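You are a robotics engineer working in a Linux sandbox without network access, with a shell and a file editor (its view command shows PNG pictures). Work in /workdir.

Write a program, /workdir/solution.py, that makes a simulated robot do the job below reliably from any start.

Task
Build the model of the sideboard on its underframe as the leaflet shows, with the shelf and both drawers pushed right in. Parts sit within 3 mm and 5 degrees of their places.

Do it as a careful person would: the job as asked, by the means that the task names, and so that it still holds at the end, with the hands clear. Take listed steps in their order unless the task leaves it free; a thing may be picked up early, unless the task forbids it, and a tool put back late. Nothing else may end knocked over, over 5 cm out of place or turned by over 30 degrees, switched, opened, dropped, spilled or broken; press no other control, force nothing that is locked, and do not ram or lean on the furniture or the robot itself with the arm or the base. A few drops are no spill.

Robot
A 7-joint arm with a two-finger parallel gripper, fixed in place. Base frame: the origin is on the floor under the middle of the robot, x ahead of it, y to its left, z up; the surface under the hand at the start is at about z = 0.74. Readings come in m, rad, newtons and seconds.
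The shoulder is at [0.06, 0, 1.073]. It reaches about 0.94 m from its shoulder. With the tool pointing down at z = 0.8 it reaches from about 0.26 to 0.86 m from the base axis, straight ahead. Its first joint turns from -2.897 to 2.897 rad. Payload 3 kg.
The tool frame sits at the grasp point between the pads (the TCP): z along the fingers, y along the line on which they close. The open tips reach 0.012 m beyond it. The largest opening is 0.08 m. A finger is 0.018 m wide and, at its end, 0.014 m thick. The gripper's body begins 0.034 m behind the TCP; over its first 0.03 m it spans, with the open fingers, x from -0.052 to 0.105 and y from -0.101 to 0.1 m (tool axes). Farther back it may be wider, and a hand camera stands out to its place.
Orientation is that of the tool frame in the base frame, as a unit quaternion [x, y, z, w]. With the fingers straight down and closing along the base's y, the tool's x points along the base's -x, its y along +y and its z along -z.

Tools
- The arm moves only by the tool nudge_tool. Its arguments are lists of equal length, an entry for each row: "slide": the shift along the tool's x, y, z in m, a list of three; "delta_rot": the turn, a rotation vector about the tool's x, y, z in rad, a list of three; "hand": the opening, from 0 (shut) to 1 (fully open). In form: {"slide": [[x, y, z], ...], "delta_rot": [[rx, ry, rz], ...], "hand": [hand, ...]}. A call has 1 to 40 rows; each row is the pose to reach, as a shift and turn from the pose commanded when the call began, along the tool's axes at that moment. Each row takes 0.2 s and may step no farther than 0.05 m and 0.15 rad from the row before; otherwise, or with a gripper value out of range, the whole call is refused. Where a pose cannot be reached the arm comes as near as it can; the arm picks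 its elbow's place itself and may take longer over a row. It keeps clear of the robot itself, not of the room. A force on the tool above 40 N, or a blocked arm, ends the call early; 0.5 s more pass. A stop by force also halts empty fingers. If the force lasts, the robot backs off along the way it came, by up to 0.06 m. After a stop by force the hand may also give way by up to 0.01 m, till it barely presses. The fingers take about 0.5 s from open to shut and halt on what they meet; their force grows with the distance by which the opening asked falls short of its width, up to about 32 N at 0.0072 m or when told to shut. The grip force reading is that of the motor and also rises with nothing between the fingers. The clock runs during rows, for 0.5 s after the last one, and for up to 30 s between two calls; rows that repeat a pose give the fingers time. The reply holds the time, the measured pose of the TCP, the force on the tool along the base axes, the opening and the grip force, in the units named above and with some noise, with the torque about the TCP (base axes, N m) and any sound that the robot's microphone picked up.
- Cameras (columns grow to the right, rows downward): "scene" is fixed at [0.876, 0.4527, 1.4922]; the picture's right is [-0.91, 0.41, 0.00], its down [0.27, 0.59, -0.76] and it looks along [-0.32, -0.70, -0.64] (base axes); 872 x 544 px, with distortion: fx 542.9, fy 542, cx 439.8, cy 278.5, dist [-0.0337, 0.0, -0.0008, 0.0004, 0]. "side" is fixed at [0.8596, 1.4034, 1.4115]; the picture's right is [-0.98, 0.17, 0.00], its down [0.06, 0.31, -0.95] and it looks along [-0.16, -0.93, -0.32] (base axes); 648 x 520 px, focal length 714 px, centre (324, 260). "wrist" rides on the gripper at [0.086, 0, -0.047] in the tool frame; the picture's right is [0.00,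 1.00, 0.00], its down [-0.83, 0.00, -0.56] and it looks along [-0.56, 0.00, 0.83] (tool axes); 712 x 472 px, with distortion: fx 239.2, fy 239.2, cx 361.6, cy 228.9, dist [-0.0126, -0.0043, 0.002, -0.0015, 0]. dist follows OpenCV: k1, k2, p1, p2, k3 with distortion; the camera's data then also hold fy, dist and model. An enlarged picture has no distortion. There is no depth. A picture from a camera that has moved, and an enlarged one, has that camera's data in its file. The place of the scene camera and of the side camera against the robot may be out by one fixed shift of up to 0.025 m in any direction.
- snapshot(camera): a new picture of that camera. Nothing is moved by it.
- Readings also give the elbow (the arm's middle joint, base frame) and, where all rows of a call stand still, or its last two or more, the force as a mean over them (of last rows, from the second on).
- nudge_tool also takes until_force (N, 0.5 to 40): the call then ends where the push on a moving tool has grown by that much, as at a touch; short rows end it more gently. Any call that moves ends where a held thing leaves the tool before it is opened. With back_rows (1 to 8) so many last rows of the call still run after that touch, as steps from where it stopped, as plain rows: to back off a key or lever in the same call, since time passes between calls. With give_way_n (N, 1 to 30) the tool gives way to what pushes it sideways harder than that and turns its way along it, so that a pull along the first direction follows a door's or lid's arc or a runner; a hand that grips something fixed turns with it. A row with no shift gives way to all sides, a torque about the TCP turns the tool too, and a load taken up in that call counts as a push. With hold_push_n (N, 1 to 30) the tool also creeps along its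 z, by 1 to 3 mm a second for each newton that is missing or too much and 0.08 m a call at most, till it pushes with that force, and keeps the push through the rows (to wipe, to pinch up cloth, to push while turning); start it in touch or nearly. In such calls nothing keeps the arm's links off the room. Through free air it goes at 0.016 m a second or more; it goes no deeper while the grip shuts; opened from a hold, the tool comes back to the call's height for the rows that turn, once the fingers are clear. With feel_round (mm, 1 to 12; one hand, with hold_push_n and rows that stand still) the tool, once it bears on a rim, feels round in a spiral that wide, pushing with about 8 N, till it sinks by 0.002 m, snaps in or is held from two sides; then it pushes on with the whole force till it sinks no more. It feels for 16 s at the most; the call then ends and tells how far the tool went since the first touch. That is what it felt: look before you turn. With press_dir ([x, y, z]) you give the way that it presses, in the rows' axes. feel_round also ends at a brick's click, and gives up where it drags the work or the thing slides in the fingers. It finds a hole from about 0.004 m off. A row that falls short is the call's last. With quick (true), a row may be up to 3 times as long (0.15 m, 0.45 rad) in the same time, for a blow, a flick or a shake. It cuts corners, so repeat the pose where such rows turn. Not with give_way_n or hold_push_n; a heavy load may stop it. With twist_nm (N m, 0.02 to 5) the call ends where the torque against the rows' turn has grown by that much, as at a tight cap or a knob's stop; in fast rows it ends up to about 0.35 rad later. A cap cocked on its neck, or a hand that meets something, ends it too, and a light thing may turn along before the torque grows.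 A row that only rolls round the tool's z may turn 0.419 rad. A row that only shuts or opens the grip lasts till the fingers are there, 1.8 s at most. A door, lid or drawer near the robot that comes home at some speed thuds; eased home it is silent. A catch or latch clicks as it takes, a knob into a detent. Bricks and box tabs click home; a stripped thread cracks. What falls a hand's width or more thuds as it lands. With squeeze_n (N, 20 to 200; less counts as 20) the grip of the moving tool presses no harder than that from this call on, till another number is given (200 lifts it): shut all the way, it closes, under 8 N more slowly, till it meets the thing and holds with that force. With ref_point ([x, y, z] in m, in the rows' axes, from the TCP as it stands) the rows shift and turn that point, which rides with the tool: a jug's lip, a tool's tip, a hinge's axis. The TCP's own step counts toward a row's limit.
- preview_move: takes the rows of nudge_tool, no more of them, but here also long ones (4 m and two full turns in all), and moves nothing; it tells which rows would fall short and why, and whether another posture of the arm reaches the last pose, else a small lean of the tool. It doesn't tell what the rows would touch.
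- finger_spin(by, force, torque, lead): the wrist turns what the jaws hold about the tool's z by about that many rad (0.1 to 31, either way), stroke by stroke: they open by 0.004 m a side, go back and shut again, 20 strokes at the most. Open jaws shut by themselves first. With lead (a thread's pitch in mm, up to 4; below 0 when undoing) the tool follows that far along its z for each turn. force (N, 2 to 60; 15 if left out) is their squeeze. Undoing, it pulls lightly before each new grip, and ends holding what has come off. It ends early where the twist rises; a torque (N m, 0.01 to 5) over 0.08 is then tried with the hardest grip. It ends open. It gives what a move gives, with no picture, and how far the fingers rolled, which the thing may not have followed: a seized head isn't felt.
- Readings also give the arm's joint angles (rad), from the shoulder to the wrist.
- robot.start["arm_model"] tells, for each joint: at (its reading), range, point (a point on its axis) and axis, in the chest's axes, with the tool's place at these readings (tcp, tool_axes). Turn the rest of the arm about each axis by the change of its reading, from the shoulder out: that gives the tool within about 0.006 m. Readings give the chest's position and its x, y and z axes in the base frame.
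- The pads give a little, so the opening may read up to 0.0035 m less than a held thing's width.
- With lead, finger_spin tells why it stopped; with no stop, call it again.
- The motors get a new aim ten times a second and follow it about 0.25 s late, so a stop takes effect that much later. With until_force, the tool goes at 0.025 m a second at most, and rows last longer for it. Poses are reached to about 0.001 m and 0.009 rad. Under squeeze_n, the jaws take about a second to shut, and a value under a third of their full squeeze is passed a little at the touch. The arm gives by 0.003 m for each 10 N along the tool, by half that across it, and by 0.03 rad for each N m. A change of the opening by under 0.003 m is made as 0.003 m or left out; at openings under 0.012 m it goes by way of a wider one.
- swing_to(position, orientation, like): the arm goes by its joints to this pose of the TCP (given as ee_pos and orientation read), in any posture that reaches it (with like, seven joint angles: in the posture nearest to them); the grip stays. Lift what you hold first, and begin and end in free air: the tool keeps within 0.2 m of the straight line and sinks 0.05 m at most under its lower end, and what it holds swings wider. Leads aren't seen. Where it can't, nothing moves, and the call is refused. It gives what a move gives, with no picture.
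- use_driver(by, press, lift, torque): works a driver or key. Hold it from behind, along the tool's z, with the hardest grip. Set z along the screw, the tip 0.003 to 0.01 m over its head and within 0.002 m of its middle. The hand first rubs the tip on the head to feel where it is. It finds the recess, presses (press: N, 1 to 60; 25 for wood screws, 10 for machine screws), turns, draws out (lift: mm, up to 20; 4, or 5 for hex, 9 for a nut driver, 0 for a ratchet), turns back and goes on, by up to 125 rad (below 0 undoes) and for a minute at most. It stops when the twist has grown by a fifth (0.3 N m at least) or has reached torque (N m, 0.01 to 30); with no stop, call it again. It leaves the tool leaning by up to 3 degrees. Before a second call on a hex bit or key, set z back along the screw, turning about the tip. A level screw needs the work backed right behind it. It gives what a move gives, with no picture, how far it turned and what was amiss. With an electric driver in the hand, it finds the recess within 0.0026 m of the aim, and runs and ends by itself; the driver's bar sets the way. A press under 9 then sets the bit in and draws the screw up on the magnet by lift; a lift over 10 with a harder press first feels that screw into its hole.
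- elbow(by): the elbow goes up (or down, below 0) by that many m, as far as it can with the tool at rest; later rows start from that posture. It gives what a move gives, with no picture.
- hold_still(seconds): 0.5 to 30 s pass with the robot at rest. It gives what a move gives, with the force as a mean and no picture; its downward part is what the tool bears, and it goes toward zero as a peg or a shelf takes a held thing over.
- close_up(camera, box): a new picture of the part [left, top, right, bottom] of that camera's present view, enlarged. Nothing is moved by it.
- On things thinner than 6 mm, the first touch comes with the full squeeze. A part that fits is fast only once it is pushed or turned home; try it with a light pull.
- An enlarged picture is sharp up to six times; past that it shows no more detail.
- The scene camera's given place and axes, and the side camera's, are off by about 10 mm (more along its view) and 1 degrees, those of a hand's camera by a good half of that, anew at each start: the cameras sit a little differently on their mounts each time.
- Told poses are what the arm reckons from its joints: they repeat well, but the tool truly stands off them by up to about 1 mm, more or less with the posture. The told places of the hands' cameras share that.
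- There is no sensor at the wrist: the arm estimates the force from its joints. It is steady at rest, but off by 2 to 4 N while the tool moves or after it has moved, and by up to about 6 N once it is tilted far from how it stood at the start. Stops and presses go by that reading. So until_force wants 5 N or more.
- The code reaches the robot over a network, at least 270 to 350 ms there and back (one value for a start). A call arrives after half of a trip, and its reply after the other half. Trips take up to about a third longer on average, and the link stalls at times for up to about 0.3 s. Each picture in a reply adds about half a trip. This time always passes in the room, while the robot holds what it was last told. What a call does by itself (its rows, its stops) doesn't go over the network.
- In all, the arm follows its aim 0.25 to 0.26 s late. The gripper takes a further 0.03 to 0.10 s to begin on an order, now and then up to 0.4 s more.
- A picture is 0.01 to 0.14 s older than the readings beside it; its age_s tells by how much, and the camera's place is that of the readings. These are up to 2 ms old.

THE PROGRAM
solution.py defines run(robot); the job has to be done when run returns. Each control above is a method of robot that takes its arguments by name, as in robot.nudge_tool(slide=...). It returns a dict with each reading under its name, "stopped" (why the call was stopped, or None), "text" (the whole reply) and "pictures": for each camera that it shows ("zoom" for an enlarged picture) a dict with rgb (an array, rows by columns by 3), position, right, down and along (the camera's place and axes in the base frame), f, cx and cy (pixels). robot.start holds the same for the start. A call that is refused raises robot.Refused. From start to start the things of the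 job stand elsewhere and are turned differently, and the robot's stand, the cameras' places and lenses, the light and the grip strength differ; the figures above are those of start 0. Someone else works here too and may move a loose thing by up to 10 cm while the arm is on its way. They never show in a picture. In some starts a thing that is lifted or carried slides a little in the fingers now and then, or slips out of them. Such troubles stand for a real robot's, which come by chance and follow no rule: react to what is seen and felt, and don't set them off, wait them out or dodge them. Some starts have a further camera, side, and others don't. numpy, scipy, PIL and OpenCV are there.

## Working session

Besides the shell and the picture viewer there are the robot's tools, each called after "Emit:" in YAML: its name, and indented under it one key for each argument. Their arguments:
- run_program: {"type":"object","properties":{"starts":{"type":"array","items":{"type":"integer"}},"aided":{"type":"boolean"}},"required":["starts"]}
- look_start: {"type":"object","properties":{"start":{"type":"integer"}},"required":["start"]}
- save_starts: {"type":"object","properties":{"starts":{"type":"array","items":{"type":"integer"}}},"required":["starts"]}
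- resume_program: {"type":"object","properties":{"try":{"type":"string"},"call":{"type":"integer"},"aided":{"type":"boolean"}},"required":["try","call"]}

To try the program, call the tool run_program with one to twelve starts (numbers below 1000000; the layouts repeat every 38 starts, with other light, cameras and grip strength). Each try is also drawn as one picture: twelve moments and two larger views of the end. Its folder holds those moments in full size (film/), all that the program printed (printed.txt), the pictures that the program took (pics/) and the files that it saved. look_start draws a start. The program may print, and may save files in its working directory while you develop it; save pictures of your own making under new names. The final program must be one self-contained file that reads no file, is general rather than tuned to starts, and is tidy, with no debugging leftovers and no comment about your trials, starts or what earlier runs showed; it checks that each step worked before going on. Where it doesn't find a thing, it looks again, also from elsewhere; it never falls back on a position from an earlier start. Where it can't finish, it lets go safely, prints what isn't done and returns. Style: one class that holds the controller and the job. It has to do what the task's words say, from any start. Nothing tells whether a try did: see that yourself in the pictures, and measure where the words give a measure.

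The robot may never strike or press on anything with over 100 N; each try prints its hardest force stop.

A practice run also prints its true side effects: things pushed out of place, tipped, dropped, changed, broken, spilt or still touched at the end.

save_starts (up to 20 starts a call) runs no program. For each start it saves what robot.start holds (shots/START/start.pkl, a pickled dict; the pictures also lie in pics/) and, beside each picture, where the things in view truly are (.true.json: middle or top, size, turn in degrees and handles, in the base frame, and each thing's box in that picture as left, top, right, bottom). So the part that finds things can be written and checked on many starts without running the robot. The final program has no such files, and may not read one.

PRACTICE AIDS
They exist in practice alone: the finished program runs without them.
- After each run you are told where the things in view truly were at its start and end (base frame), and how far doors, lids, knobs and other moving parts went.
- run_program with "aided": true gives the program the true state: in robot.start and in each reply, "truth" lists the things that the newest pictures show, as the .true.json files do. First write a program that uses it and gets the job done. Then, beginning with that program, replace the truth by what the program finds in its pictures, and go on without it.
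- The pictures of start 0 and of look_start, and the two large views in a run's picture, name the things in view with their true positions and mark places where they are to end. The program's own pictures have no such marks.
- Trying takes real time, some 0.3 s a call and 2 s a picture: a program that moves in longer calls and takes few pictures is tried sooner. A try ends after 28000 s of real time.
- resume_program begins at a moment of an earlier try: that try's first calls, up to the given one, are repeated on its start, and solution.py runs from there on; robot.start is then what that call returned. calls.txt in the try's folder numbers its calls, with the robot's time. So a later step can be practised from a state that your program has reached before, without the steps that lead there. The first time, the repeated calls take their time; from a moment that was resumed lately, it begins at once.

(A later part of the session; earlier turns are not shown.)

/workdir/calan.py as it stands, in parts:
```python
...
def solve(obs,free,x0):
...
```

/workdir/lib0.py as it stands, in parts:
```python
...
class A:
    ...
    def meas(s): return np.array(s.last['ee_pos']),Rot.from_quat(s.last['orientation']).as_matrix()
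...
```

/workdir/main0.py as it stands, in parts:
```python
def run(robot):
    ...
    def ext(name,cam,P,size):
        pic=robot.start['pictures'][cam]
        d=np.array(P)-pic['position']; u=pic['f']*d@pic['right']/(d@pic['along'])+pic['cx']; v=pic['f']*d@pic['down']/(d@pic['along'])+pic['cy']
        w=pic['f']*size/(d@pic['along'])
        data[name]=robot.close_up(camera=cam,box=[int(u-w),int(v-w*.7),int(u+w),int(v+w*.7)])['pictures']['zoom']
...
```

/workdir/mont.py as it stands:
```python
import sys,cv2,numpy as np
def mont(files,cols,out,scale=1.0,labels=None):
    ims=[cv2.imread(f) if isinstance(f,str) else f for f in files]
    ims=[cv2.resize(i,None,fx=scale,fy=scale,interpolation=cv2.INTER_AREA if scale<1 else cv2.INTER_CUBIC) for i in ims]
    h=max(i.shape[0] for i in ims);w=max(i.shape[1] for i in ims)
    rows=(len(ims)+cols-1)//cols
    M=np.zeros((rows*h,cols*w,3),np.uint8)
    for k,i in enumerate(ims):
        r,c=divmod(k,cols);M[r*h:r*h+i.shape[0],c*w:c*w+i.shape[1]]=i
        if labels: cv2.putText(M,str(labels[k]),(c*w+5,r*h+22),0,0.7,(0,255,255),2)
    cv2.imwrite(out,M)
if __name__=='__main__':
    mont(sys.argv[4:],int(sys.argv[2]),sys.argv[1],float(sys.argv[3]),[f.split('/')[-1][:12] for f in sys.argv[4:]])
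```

View /workdir/v/a.png

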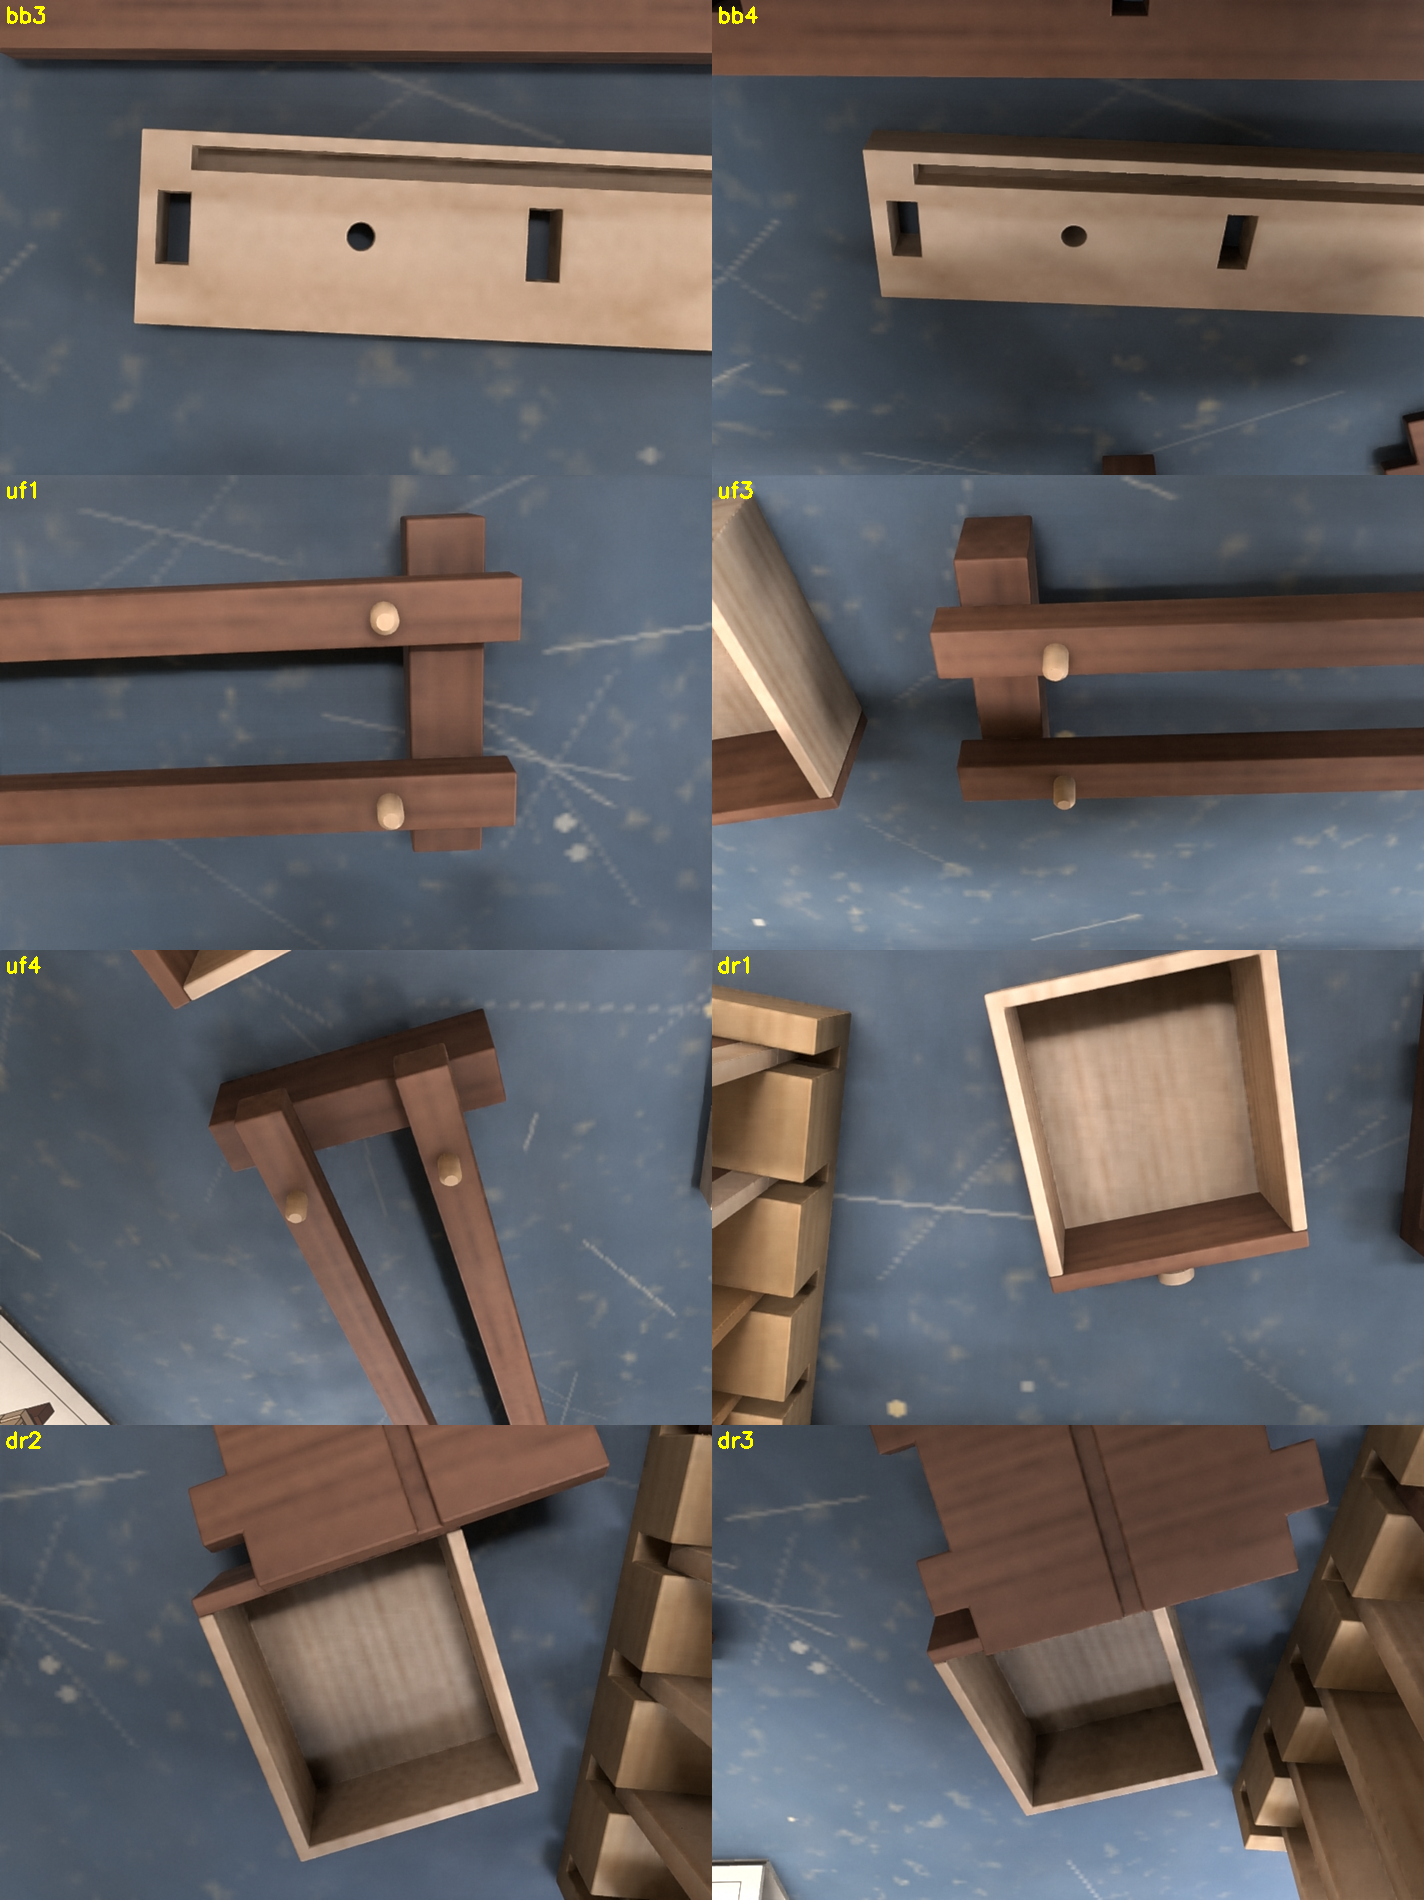

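View /workdir/v/b.png

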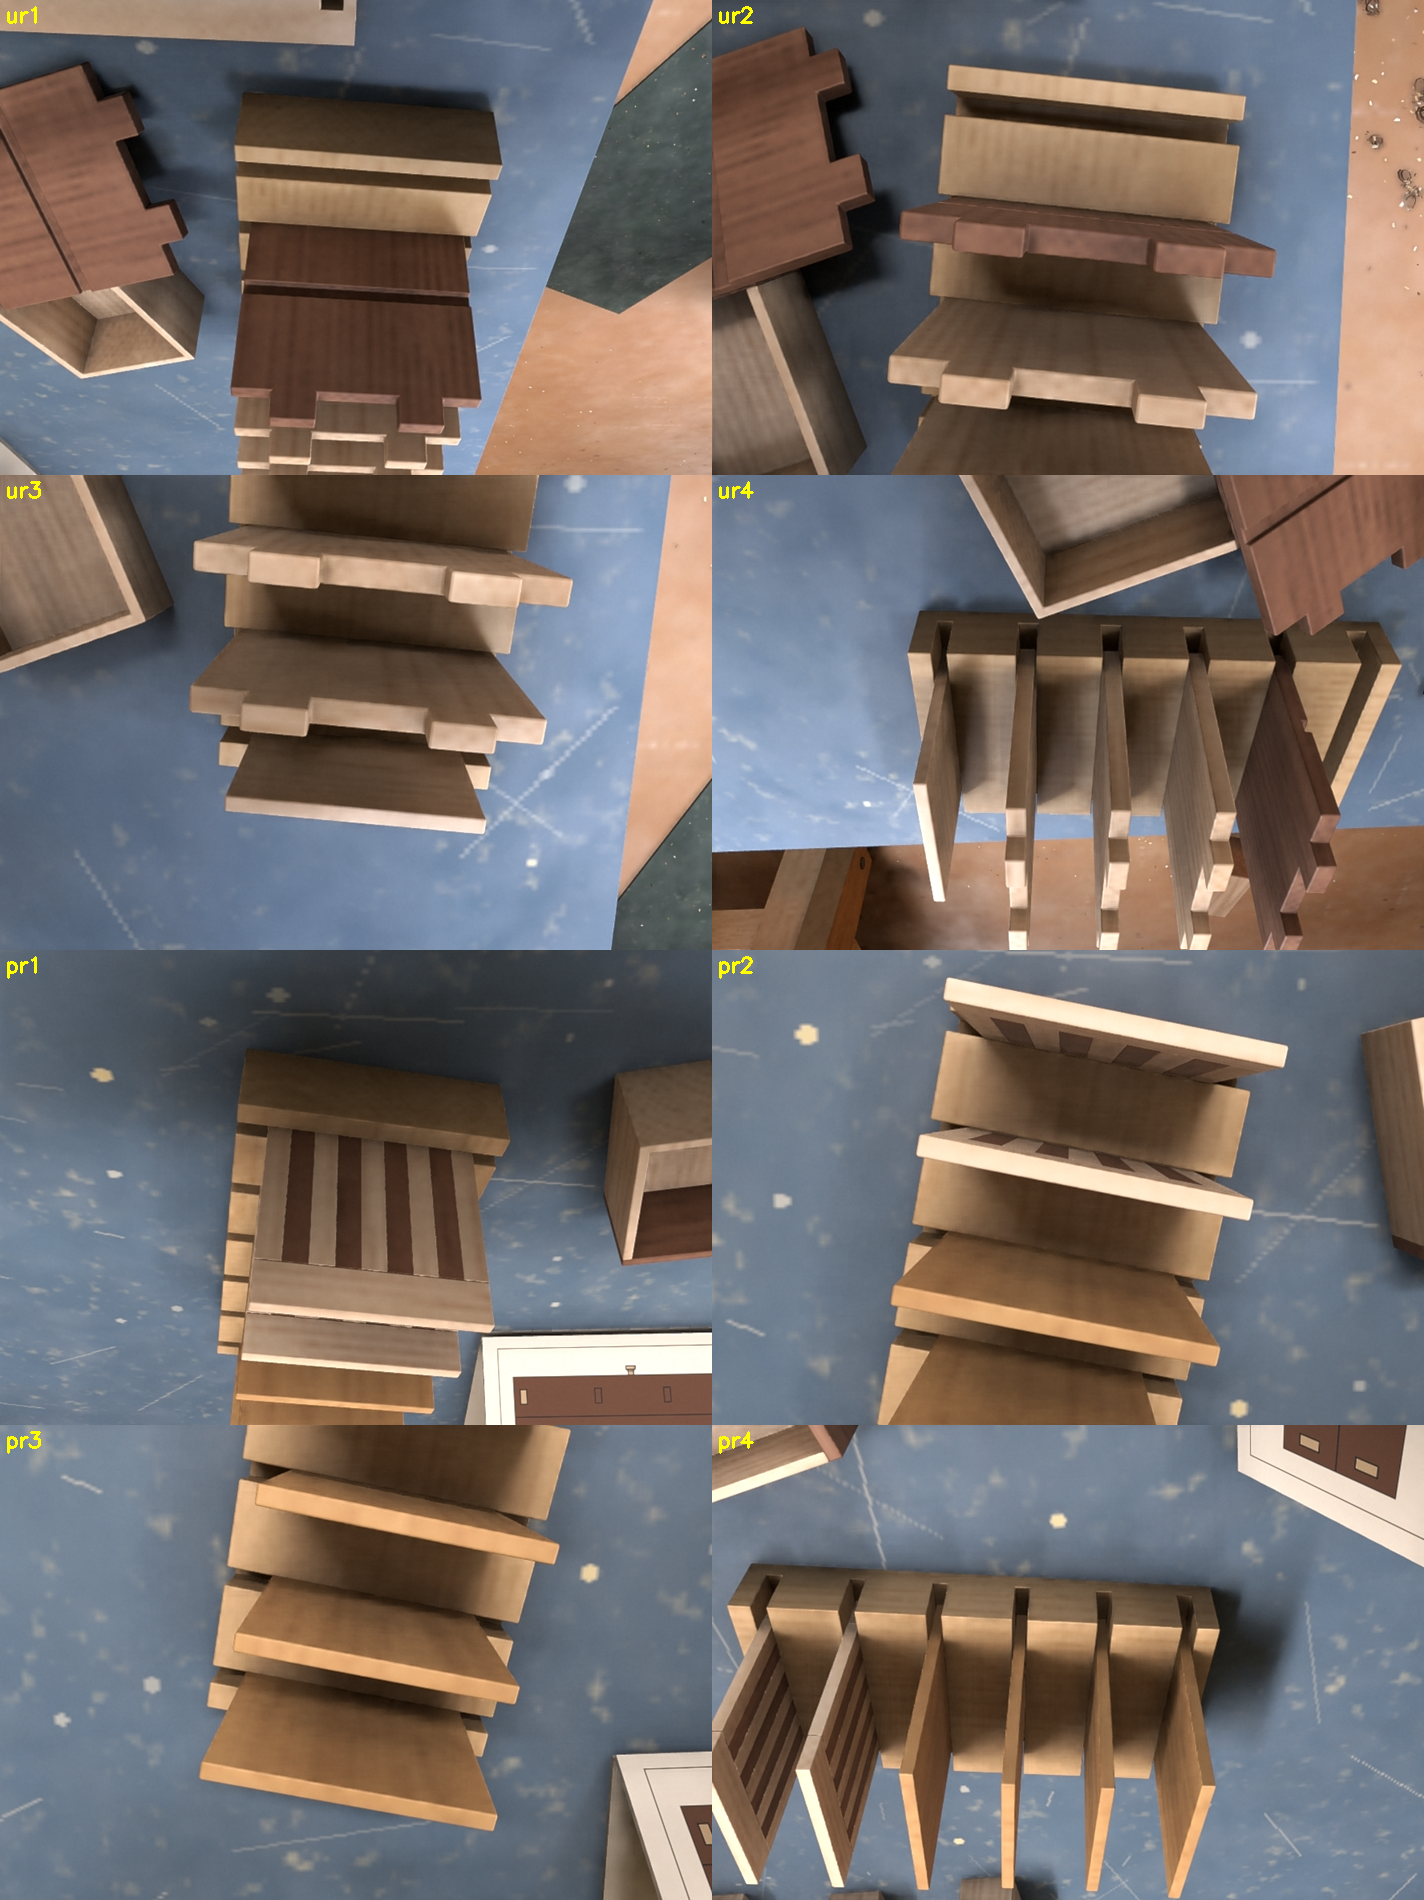

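```bash
mkdir -p /workdir/src; cd /workdir; cat > src/10_geom.py <<'E'
import itertools
from types import SimpleNamespace

import cv2
import numpy as np
from scipy.optimize import least_squares
from scipy.spatial.transform import Rotation

MM = 0.001
EYE = np.eye(4)


# ---------------------------------------------------------------- poses (4 x 4 matrices)

def pose(position=(0, 0, 0), turn=(0, 0, 0)):
    """A pose from a position and a rotation vector or matrix."""
    turn = np.asarray(turn, float)
    result = np.eye(4)
    result[:3, :3] = turn if turn.ndim == 2 else Rotation.from_rotvec(turn).as_matrix()
    result[:3, 3] = position
    return result


def flat(x, y, z=0.0, yaw=0.0):
    return pose((x, y, z), (0, 0, yaw))


def inv(a):
    return pose(-a[:3, :3].T @ a[:3, 3], a[:3, :3].T)


def apply(a, points):
    return np.asarray(points, float) @ a[:3, :3].T + a[:3, 3]


def shifted(a, by):
    return pose(a[:3, 3] + by, a[:3, :3])


def rotvec(a):
    return Rotation.from_matrix(a[:3, :3]).as_rotvec()


def yaw_of(a):
    return np.arctan2(a[1, 0], a[0, 0])


def wrap(angle):
    return (angle + np.pi) % (2 * np.pi) - np.pi


def norm(v, axis=-1):
    return np.linalg.norm(v, axis=axis)

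E
cat > src/30_vision.py <<'E'

# ---------------------------------------------------------------- pictures

def project(view, points):
    """Pixels of base-frame points; points behind the camera land far outside."""
    local = (points - view.pose[:3, 3]) @ view.pose[:3, :3]
    depth = np.maximum(local[..., 2], 1e-3)
    x, y = local[..., 0] / depth, local[..., 1] / depth
    r2 = x * x + y * y
    k1, k2, p1, p2 = view.dist[:4]
    gain = np.where(r2 < 3.6, 1 + k1 * r2 + k2 * r2 * r2, 50.0)
    u = x * gain + 2 * p1 * x * y + p2 * (r2 + 2 * x * x)
    v = y * gain + p1 * (r2 + 2 * y * y) + 2 * p2 * x * y
    return np.stack([view.fx * u + view.cx, view.fy * v + view.cy], -1)


def in_picture(view, pixels, margin=3):
    rows, cols = view.image.shape[:2]
    return ((pixels[..., 0] > margin) & (pixels[..., 0] < cols - 1 - margin)
            & (pixels[..., 1] > margin) & (pixels[..., 1] < rows - 1 - margin))


def sample(image, pixels):
    grid = pixels.reshape(len(pixels), -1, 2).astype(np.float32)
    values = cv2.remap(image, grid, None, cv2.INTER_LINEAR, borderMode=cv2.BORDER_REPLICATE)
    return values.reshape(pixels.shape[:-1] + image.shape[2:])


def hidden(eye, points, solids, margin=0.0):
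    """Which points do the solids, pairs of pose and boxes, hide from the eye?"""
    result = np.zeros(len(points), bool)
    for where, boxes in solids:
        origin = (eye - where[:3, 3]) @ where[:3, :3]
        rays = (points - eye) @ where[:3, :3]
        rays[np.abs(rays) < 1e-9] = 1e-9
        grown = boxes + np.array([[-margin], [margin]])
        hull = np.array([[grown[:, 0].min(0), grown[:, 1].max(0)]])
        chosen = np.flatnonzero(~result)
        for group in (hull, grown):
            t = (group[None] - origin) / rays[chosen, None, None]
            enter, leave = t.min(2).max(2), t.max(2).min(2)
            chosen = chosen[((enter < leave) & (enter < 1) & (leave > 0)).any(1)]
        result[chosen] = True
    return result


def visible_edges(view, shape, where, others):
    """The edge points of a shape that this view shows."""
    points = apply(where, shape.points)
    index = np.flatnonzero(in_picture(view, project(view, points)))
    eye = view.pose[:3, 3]
    lifted = apply(where, shape.points[index] + 0.1 * MM * shape.outward[index])
    index = index[~hidden(eye, lifted, [(where, shape.boxes)])]
    index = index[~hidden(eye, points[index], view.hand)]
    return index[~hidden(eye, points[index], others, -0.2 * MM)]


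def edge_profiles(view, shape, where, index, reach, taps):
    """Edge strength across each edge point, and how its pixel offset follows the pose.

    The pose changes by a shift and a turn along the shape's own axes.
    """
    points, along = shape.points[index], shape.along[index]
    probes = np.stack([points, points + MM * along] + [points + MM * e for e in np.eye(3)])
    pixels = project(view, apply(where, probes))
    tangent = pixels[1] - pixels[0]
    normal = tangent[:, ::-1] * (1, -1) / (norm(tangent)[:, None] + 1e-9)
    slope = np.einsum("knj,nj->nk", pixels[2:] - pixels[0], normal) / MM
    jacobian = np.hstack([slope, np.cross(points, slope)])
    step = np.maximum(reach(jacobian) / taps, 0.6)
    across = np.arange(-taps - 2, taps + 3)[None, None, :, None] * (step[:, None] * normal)[:, None, None]
    lengthwise = np.linspace(-0.8, 0.8, 5)[None, :, None, None] * tangent[:, None, None]
    colour = sample(view.image, pixels[0][:, None, None] + lengthwise + across).mean(1)
    level = cv2.blur(colour.mean(2), (7, 1))[:, 1:-1]
    strength = norm(colour[:, 2:] - colour[:, :-2]) / (level + 25)
    strength *= (norm(tangent) > 0.35 * norm(slope) * MM)[:, None]
    return strength, jacobian, step


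def edge_peaks(strength):
    """Clearness (0 to 1) and exact place of each peak of the profiles."""
    left, mid, right = strength[:, :-2], strength[:, 1:-1], strength[:, 2:]
    peak = (mid > left) & (mid >= right)
    clear = peak * mid ** 2 / (mid ** 2 + EDGE_CONTRAST ** 2)
    place = np.where(peak, 0.5 * (right - left) / np.maximum(2 * mid - left - right, 1e-9), 0)
    return clear, place + np.arange(mid.shape[1]) - mid.shape[1] // 2


def search_pose(views, shape, where, others, ranges, cells=6):
    """The pose on a grid of the given half ranges whose edges the pictures support best."""
    ranges = np.asarray(ranges, float)
    axes = [np.linspace(-r, r, 2 * cells + 1) if r else [0.0] for r in ranges]
    grid = np.array(list(itertools.product(*axes)))
    score = np.zeros(len(grid))
    taps = 4 * cells
    for view in views:
        index = visible_edges(view, shape, where, others)
        index = index[::1 + len(index) // 400]
        if not len(index):
            continue
        strength, jacobian, step = edge_profiles(view, shape, where, index, lambda j: np.abs(j) @ ranges, taps)
        clear = edge_peaks(strength)[0].astype(np.float32)
        clear = cv2.GaussianBlur(cv2.dilate(clear, np.ones((1, 3))), (5, 1), 1.0)
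        place = np.rint((jacobian / step[:, None]) @ grid.T).astype(int) + taps
        score += shape.weight[index] @ np.take_along_axis(clear, np.clip(place, 0, 2 * taps), 1)
    score *= 1 - 0.01 * ((grid / np.maximum(ranges, 1e-9)) ** 2).sum(1)
    best = grid[np.argmax(score)]
    return where @ pose(best[:3], best[3:])


def fit_pose(views, shape, where, others, spread, expected=None):
    """Refine a pose till the shape's edges lie on those in the pictures.

    spread is how far each freedom is likely to be from the expected pose. The result tells
    the pose, the share of edges that were met and the uncertainty left in each freedom.
    """
    spread = np.maximum(spread, 1e-7)
    expected = where if expected is None else expected
    seen = [(view, visible_edges(view, shape, where, others)) for view in views]
    seen = [(view, index) for view, index in seen if len(index)]
    result = SimpleNamespace(pose=where, support=0.0, count=0, doubt=spread)
    if not seen:
        return result
    weight = np.concatenate([shape.weight[index] for _, index in seen])
    for width in (3.0, 2.0, 1.3, 1.0):
        parts = [edge_profiles(view, shape, where, index, lambda j: np.full(len(j), 7.0), 7) for view, index in seen]
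        strength, jacobian, _ = (np.concatenate(p) for p in zip(*parts))
        clear, place = edge_peaks(strength)
        off = inv(expected) @ where
        off = np.r_[off[:3, 3], rotvec(off)]
        change = np.zeros(6)
        rows = np.arange(len(clear))
        for _ in range(4):
            miss = place - (jacobian @ change)[:, None]
            trust = clear * np.exp(-0.5 * (miss / width) ** 2)
            pick = trust.argmax(1)
            trust = trust[rows, pick] * weight / PIXEL_NOISE ** 2
            normal = (jacobian.T * trust) @ jacobian + np.diag(spread ** -2.0)
            change = np.linalg.solve(normal, jacobian.T @ (trust * place[rows, pick]) - off / spread ** 2)
        where = where @ pose(change[:3], change[3:])
    met = clear[rows, pick] * (np.abs(miss[rows, pick]) < 1.2)
    result.pose, result.count = where, len(met)
    result.support = float(met @ weight / weight.sum())
    result.doubt = np.sqrt(np.diag(np.linalg.inv(normal)))
    result.detail = (seen, place[rows, pick], jacobian, trust)  #DEV
    return result

E
cat > src/20_shapes.py <<'E'

# ---------------------------------------------------------------- shapes of the kit (mm)

EDGE_CONTRAST = 0.07
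PIXEL_NOISE = 1.0


def box(x, y, z):
    """A box from its spans in mm; a single number is a span about zero."""
    spans = [(-s / 2, s / 2) if np.isscalar(s) else sorted(s) for s in (x, y, z)]
    return np.array(spans, float).T * MM


def about(middle, size):
    return middle - size / 2, middle + size / 2


def make_shape(solids, cuts=(), rings=()):
    """Points on the edges of a solid made of boxes, and boxes that fill it."""
    ticks = [np.unique(np.round([b[:, k] for b in list(solids) + list(cuts)], 6)) for k in range(3)]
    middles = np.stack(np.meshgrid(*[(t[1:] + t[:-1]) / 2 for t in ticks], indexing="ij"), -1)
    full = np.zeros(middles.shape[:3], bool)
    for boxes, value in ((solids, True), (cuts, False)):
        for low, high in boxes:
            full[((middles > low) & (middles < high)).all(-1)] = value
    padded = np.pad(full, 1)
    points, along, outward, weight = [], [], [], []
    for axis in range(3):
        a, b = (axis + 1) % 3, (axis + 2) % 3
        cells = padded.transpose(a, b, axis).astype(int)
        for i, j in np.ndindex(len(ticks[a]), len(ticks[b])):
            around = cells[i:i + 2, j:j + 2].reshape(4, -1)
            sides = np.array([[1, 1, -1, -1], [1, -1, 1, -1]]) @ around * (around.sum(0) % 2)
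            begin = 0
            for side, run in itertools.groupby(map(tuple, sides.T)):
                end = begin + len(list(run))
                if any(side):
                    low, high = ticks[axis][begin - 1], ticks[axis][end - 1]
                    length = (high - low) / MM
                    count = int(np.ceil(length / (2.0 if length < 30 else 4.0)))
                    inset = min(1.3, length / 2) * MM
                    for value in np.linspace(low + inset, high - inset, count):
                        points.append(np.roll([value, ticks[a][i], ticks[b][j]], axis))
                        along.append(np.eye(3)[axis])
                        outward.append(np.roll([0, *side], axis))
                        weight.append(1.0 if around[:, begin].sum() == 1 else 0.4)
                begin = end
    for x, y, z, radius in rings:
        for angle in np.linspace(0, 2 * np.pi, 10, endpoint=False):
            c, s = np.cos(angle), np.sin(angle)
            points.append(np.array([x + radius * c, y + radius * s, z]) * MM)
            along.append([-s, c, 0])
            outward.append([0, 0, 1])
            weight.append(1.0)
    boxes = []
    while full.any():
        low = np.argwhere(full)[0]
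        high = low + 1
        for axis in range(3):
            while high[axis] < full.shape[axis] and full[tuple(map(slice, low, high + np.eye(3, dtype=int)[axis]))].all():
                high[axis] += 1
        full[tuple(map(slice, low, high))] = False
        boxes.append([[ticks[k][corner[k]] for k in range(3)] for corner in (low, high)])
    return SimpleNamespace(points=np.array(points), along=np.array(along, float), weight=np.array(weight),
                           outward=np.array(outward, float), boxes=np.array(boxes))

E
cat > dim.py <<'E'
import pickle,sys
for f in ('10_geom','20_shapes','30_vision'): exec(open(f'src/{f}.py').read())
from mont import mont
np.set_printoptions(suppress=True,precision=2,linewidth=180)
CAL=np.array([-4.967,-1.703,7.075,-6.152,-0.735,-2.135])*1e-3
def mkview(p):
    R=np.stack([p['right'],p['down'],p['along']],1); R=Rotation.from_matrix(R).as_matrix()
    return SimpleNamespace(rgb=p['rgb'],image=cv2.GaussianBlur(p['rgb'].astype(np.float32),(0,0),0.6),pose=pose(p['position'],R)@pose(CAL[:3],CAL[3:]),fx=p['f'],fy=p.get('fy',p['f']),cx=p['cx'],cy=p['cy'],dist=p.get('dist',np.zeros(5)),hand=[])
D={k:mkview(p) for k,p in pickle.load(open('runs/007_start1/meas.pkl','rb')).items()}
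import json,glob
for f in glob.glob('runs/004_start1/pics/*zoom.json'):
    p=json.load(open(f)); p['rgb']=cv2.imread(f.replace('json','png'))[...,::-1].copy(); D['z'+f.split('/')[-1][:3]]=mkview(p)
def draw(v,items,scale=1):
    im=cv2.resize(v.rgb[...,::-1],None,fx=scale,fy=scale,interpolation=cv2.INTER_CUBIC)
    for sh,w,oth in items:
        for u in project(v,apply(w,sh.points[visible_edges(v,sh,w,oth)])):
            cv2.circle(im,tuple((((u+0.5)*scale-0.5)*16).astype(int)),14,(0,255,0),-1,cv2.LINE_AA,4)
    return im
def dims(names,sh,w,rng=(4e-3,4e-3,0,0,0,.03),spread=(5e-3,5e-3,3e-4,2e-3,2e-3,.1),others=[],sym=(1,0,0),each=True):
    vs=[D[n] for n in names]
    w=search_pose(vs,sh,w,others,rng); r=fit_pose(vs,sh,w,others,np.array(spread)); print(names,'pose',r.pose[:3,3]*1e3,np.degrees(yaw_of(r.pose)),'sup',r.support)
    key=lambda k,c:(k,round(abs(c)*1e3 if sym[k] else c*1e3,2))
    A=[];B=[];W=[];cols={};ims=[]
    for vi,v in enumerate(vs):
        q=fit_pose([v],sh,r.pose,others,np.array([3,3,2,1,1,1])*1e-4); ims.append(draw(v,[(sh,q.pose,others)]))
        seen,pl,J,t=q.detail
        off=inv(r.pose)@q.pose; pl=pl+J@np.r_[off[:3,3],rotvec(off)]
        idx=seen[0][1]; st,_,_=edge_profiles(v,sh,q.pose,idx,lambda j:np.full(len(j),7.0),7); cl,plc=edge_peaks(st); pk=(cl*np.exp(-.5*(plc/2.5)**2)).argmax(1); rr=np.arange(len(pk)); t=cl[rr,pk]; pl=plc[rr,pk]+J@np.r_[off[:3,3],rotvec(off)]
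        for i,p_,j,t_ in zip(idx,pl,J,t):
            if abs(sh.along[i]).max()<0.9999 or abs(sh.outward[i]).sum()<2: 
                continue
            row={('v',vi,k):j[k] for k in range(3)}; row.update({('g',k):j[k] for k in range(6)})
            for k in range(3):
                if sh.along[i][k]==0: c=sh.points[i][k]; row[key(k,c)]=j[k]*(np.sign(c) if sym[k] else 1)
            for c in row: cols.setdefault(c,len(cols))
            A.append(row);B.append(p_);W.append(t_)
    M=np.zeros((len(A),len(cols)))
    for i,row in enumerate(A):
        for c,x in row.items(): M[i,cols[c]]=x
    pri=np.array([1/1.5e-4 if c[0]=='v' else 1/spread[c[1]] if c[0]=='g' else 1/1e-3 for c in cols]); B=np.array(B);W=np.array(W); x=np.zeros(len(cols))
    for s in (3,2,1.5,1,.7,.5,.5):
        ww=W/(1+((B-M@x)/s)**2)**2/0.25; N=(M.T*ww)@M+np.diag(pri**2); x=np.linalg.solve(N,M.T@(ww*B))
    sd=np.sqrt(np.diag(np.linalg.inv(N)))
    for k in range(3): print('  ','xyz'[k],' '.join(f'{c[1]}->{c[1]+x[i]*1e3:.2f}({sd[i]*1e3:.2f})' for c,i in sorted((c,i) for c,i in cols.items() if c[0]==k)))
    return ims,r.pose
if __name__=='__main__':
    XS=[-163,-77,0,77,163]
    bb=make_shape([box(342,45,(0,11))],[box(about(x,7.7),16.7,(0,11)) for x in XS]+[box(318,(13.2,18.9),(6,11))],[(x,0,11,3.35) for x in(-119.5,119.5)])
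    i1,_=dims(['bb1','bb2','bb3','bb4','z016'],bb,flat(.41,.226,.74,np.radians(88)))
    tb=make_shape([box(348,45,(0,11))],[box(about(x,7.7),16.7,(0,11)) for x in XS])
    i2,_=dims(['tb1','tb2','tb3','z020'],tb,flat(.34,.195,.74,np.radians(90)))
    uf=make_shape([box(300,about(y,14),(20,34)) for y in(-22.5,22.5)]+[box(about(x,18),84,(0,24)) for x in(-134,134)],[],[(x,y,44,1.8) for x in(-119.5,119.5) for y in(-22.5,22.5)])
    i3,_=dims(['uf1','uf2','uf3','uf4','z013','z023'],uf,flat(.552,-.007,.74,np.radians(93)),sym=(1,1,0))
    mont([i1[2],i1[3],i2[0],i3[0],i3[2],i3[3]],2,'v/a.png')
E
python3 dim.py
```

```text
['bb1', 'bb2', 'bb3', 'bb4', 'z016'] pose [411.27 225.56 740.43] 87.58753953855916 sup 0.7142860239156967
   x 3.85->3.81(0.02) 73.15->74.11(0.05) 80.85->81.76(0.05) 159.0->159.38(0.10) 159.15->159.09(0.10) 166.85->166.71(0.10) 171.0->170.96(0.10)
   y -22.5->-22.36(0.41) -8.35->-8.40(0.41) 8.35->8.30(0.41) 13.2->13.33(0.41) 18.9->18.97(0.41) 22.5->22.26(0.41)
   z 0.0->0.37(0.29) 6.0->5.15(0.29) 11.0->10.97(0.28)
['tb1', 'tb2', 'tb3', 'z020'] pose [341.95 194.33 738.63] 89.88418398192627 sup 0.7536670429759699
   x 3.85->3.88(0.02) 73.15->73.54(0.07) 80.85->81.37(0.07) 159.15->159.77(0.13) 166.85->167.58(0.14) 174.0->174.82(0.15)
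   y -22.5->-22.56(0.50) -8.35->-8.47(0.50) 8.35->8.49(0.50) 22.5->22.54(0.50)
   z 0.0->-0.33(0.33) 11.0->10.32(0.32)
['uf1', 'uf2', 'uf3', 'uf4', 'z013', 'z023'] pose [553.37  -7.97 741.83] 92.64166170602455 sup 0.4141062828639882
   x 125.0->126.21(0.07) 143.0->143.85(0.07) 150.0->149.94(0.07)
   y 15.5->15.64(0.02) 29.5->29.49(0.03) 42.0->41.97(0.05)
   z 0.0->-1.11(0.30) 20.0->22.82(0.29) 24.0->22.38(0.29) 34.0->34.06(0.29)
```

View /workdir/v/a.png

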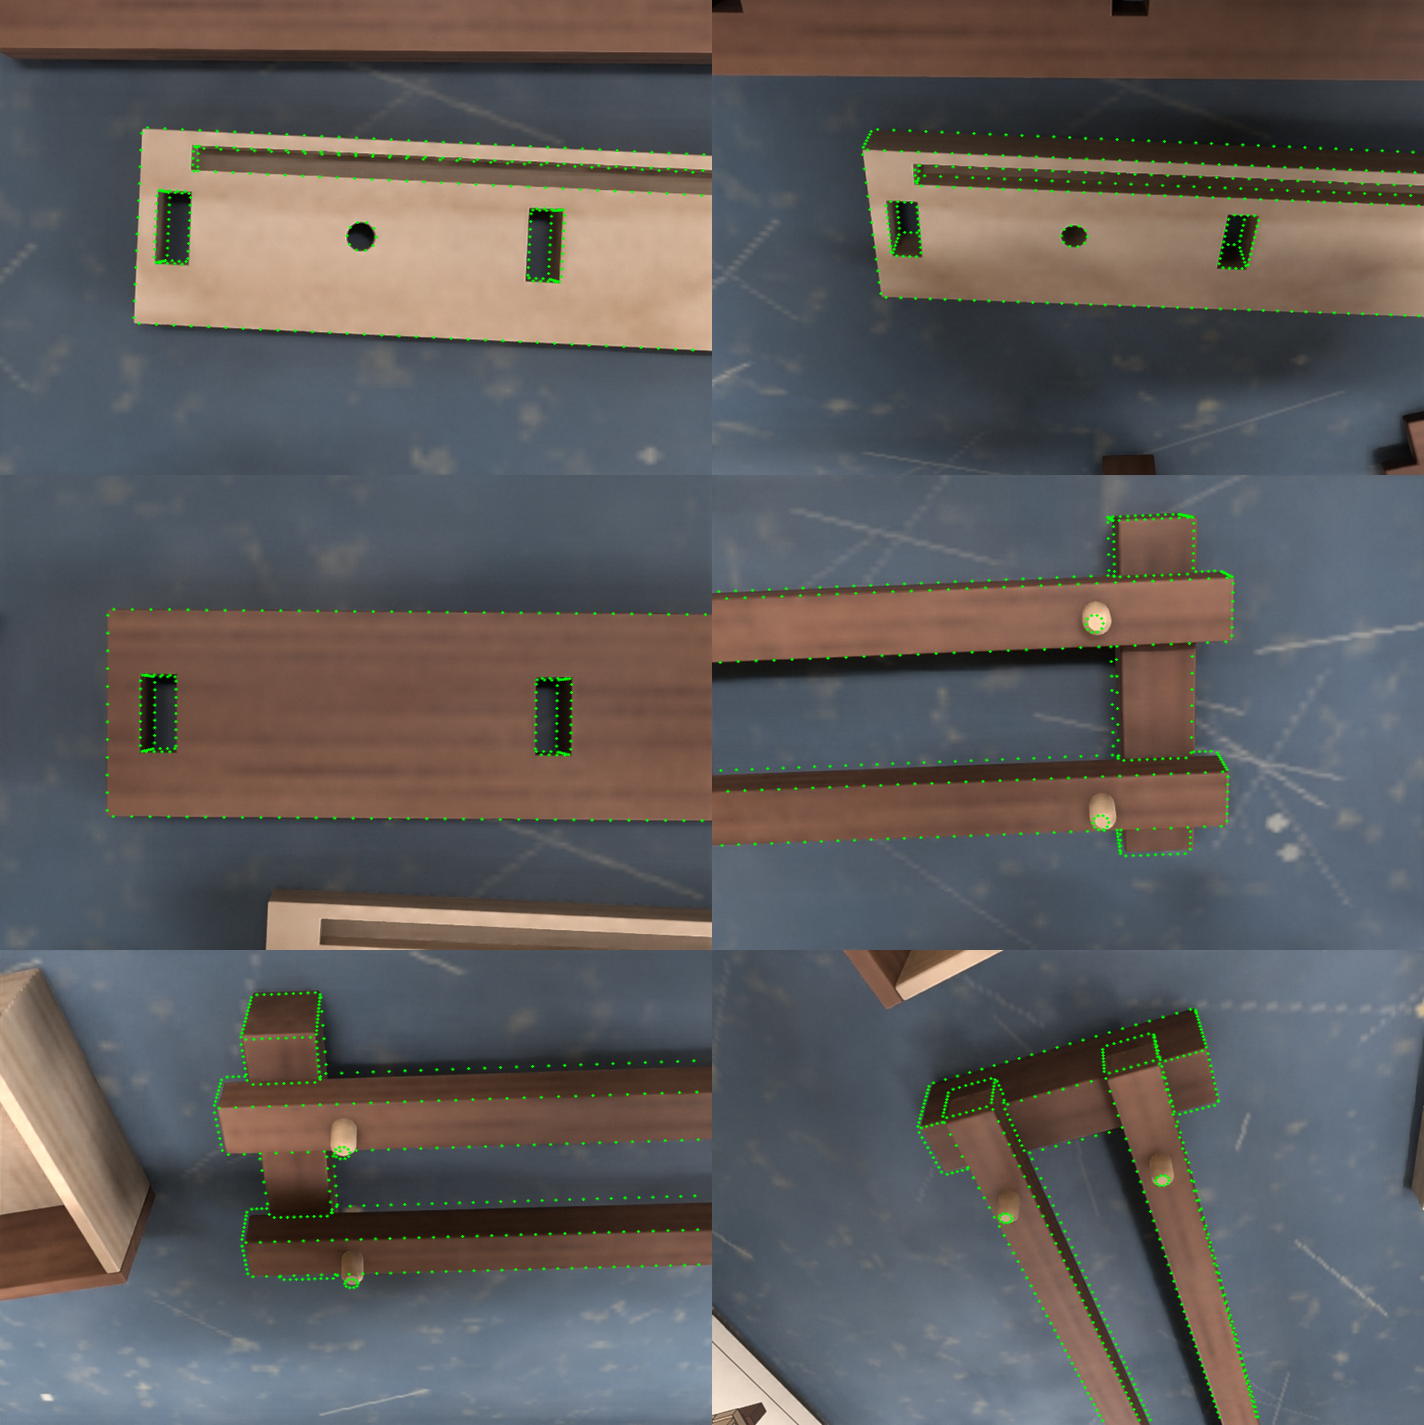

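```bash
cd /workdir; cat > dim2.py <<'E'
from dim import *
XS=[-163,-78,0,78,163]
bb=make_shape([box(342,45,(0,11))],[box(about(x,7.7),16.7,(0,11)) for x in XS]+[box(319,(13.3,19),(5,11))],[(x,0,11,3.35) for x in(-120,120)])
i1,wb=dims(['bb1','bb2','bb3','bb4','z016'],bb,flat(.411,.2256,.74,np.radians(87.6)))
tb=make_shape([box(348,45,(0,11))],[box(about(x,7.8),16.8,(0,11)) for x in XS])
i2,_=dims(['tb1','tb2','tb3','z020'],tb,flat(.342,.1943,.74,np.radians(90)))
uf=make_shape([box(300,about(y,14),(24,36)) for y in(-22.5,22.5)]+[box(about(x,18),84,(0,24)) for x in(-135,135)],[],[(x,y,44,1.8) for x in(-120,120) for y in(-22.5,22.5)])
i3,wu=dims(['uf1','uf2','uf3','uf4','z013','z023'],uf,flat(.553,-.008,.74,np.radians(92.6)),sym=(1,1,0))
body=[box(7,90,(0,87))]+[box(7,about(y,16),(-10,97)) for y in(-22.5,22.5)]
up=make_shape(body); gu=make_shape(body,[box((1.5,3.5),90,(41,46))])
ya=np.radians(175)
U=[flat(.521+.035*k*np.cos(ya-np.pi),.398+.035*k*np.sin(ya-np.pi),.758,ya) for k in range(-1,5)]
rack=make_shape([box(200,96,(0,30))],[box(about(x,8),96,(8,30)) for x in np.arange(-2.5,3)*35])
wr=flat(*((U[2]+U[3])[:2,3]/2),.74,ya)
N=['ur1','ur2','ur3','ur4','ur5']
oth=lambda k:[(U[j],up.boxes) for j in range(1,5) if j!=k]+([(wr,rack.boxes)] if k>=0 else [])
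i4,wr=dims(N,rack,wr,others=oth(-1),sym=(1,1,0))
i5,U[1]=dims(N,gu,U[1],others=oth(1),sym=(0,1,0))
i6,U[2]=dims(N[1:],up,U[2],others=oth(2),sym=(1,1,0))
i6,U[4]=dims(N[2:],up,U[4],others=oth(4),sym=(1,1,0))
sh=make_shape([box(4,74,(0,78))])
i7,_=dims(N[2:4],sh,shifted(U[5],[0,0,-.01]),others=oth(5),sym=(1,1,0),rng=(4e-3,4e-3,6e-3,0,0,0),spread=(5e-3,5e-3,5e-3,2e-3,2e-3,.01))
mont([i4[0],i4[3],i5[0],i5[4],i7[0],i7[1]],2,'v/a.png')
E
python3 dim2.py
```

```text
['bb1', 'bb2', 'bb3', 'bb4', 'z016'] pose [411.33 225.56 740.35] 87.59590902269764 sup 0.8483305193434232
   x 3.85->3.83(0.02) 74.15->74.13(0.05) 81.85->81.79(0.05) 159.15->159.11(0.10) 159.5->159.40(0.10) 166.85->166.73(0.10) 171.0->170.96(0.10)
   y -22.5->-22.32(0.41) -8.35->-8.36(0.41) 8.35->8.33(0.41) 13.3->13.36(0.41) 19.0->19.00(0.41) 22.5->22.30(0.41)
   z 0.0->0.34(0.29) 5.0->5.09(0.29) 11.0->10.96(0.28)
['tb1', 'tb2', 'tb3', 'z020'] pose [341.89 194.95 739.84] 89.88577418631036 sup 0.7890483654946797
   x 3.9->3.85(0.02) 74.1->74.11(0.06) 81.9->81.83(0.07) 159.1->159.14(0.13) 166.9->166.86(0.14) 174.0->173.99(0.14)
   y -22.5->-22.25(0.50) -8.4->-8.36(0.50) 8.4->8.38(0.50) 22.5->22.23(0.50)
   z 0.0->0.70(0.31) 11.0->11.21(0.31)
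['uf1', 'uf2', 'uf3', 'uf4', 'z013', 'z023'] pose [553.4   -7.32 739.97] 92.6669317563981 sup 0.665538182783832
   x 126.0->126.27(0.07) 144.0->143.94(0.07) 150.0->149.95(0.07)
   y 15.5->15.65(0.02) 29.5->29.47(0.03) 42.0->41.93(0.05)
   z 0.0->0.69(0.31) 24.0->24.53(0.30) 36.0->35.90(0.30)
['ur1', 'ur2', 'ur3', 'ur4', 'ur5'] pose [574.23 390.87 740.62] 174.4571694827473 sup 0.5968325058280787
   x 13.5->13.29(0.04) 21.5->21.82(0.04) 48.5->48.34(0.04) 56.5->56.59(0.06) 83.5->83.52(0.05) 91.5->91.74(0.05) 100.0->99.97(0.05)
   y 48.0->48.02(0.06)
   z 0.0->0.61(0.29) 8.0->7.38(0.29) 30.0->29.96(0.28)
['ur1', 'ur2', 'ur3', 'ur4', 'ur5'] pose [522.63 397.54 758.21] 174.35213309067186 sup 0.6424631758126871Traceback (most recent call last):
  File "/workdir/dim2.py", line 18, in <module>
    i5,U[1]=dims(N,gu,U[1],others=oth(1),sym=(0,1,0))
            ~~~~^^^^^^^^^^^^^^^^^^^^^^^^^^^^^^^^^^^^^
  File "/workdir/dim.py", line 26, in dims
    seen,pl,J,t=q.detail
                ^^^^^^^^
AttributeError: 'types.SimpleNamespace' object has no attribute 'detail'
```

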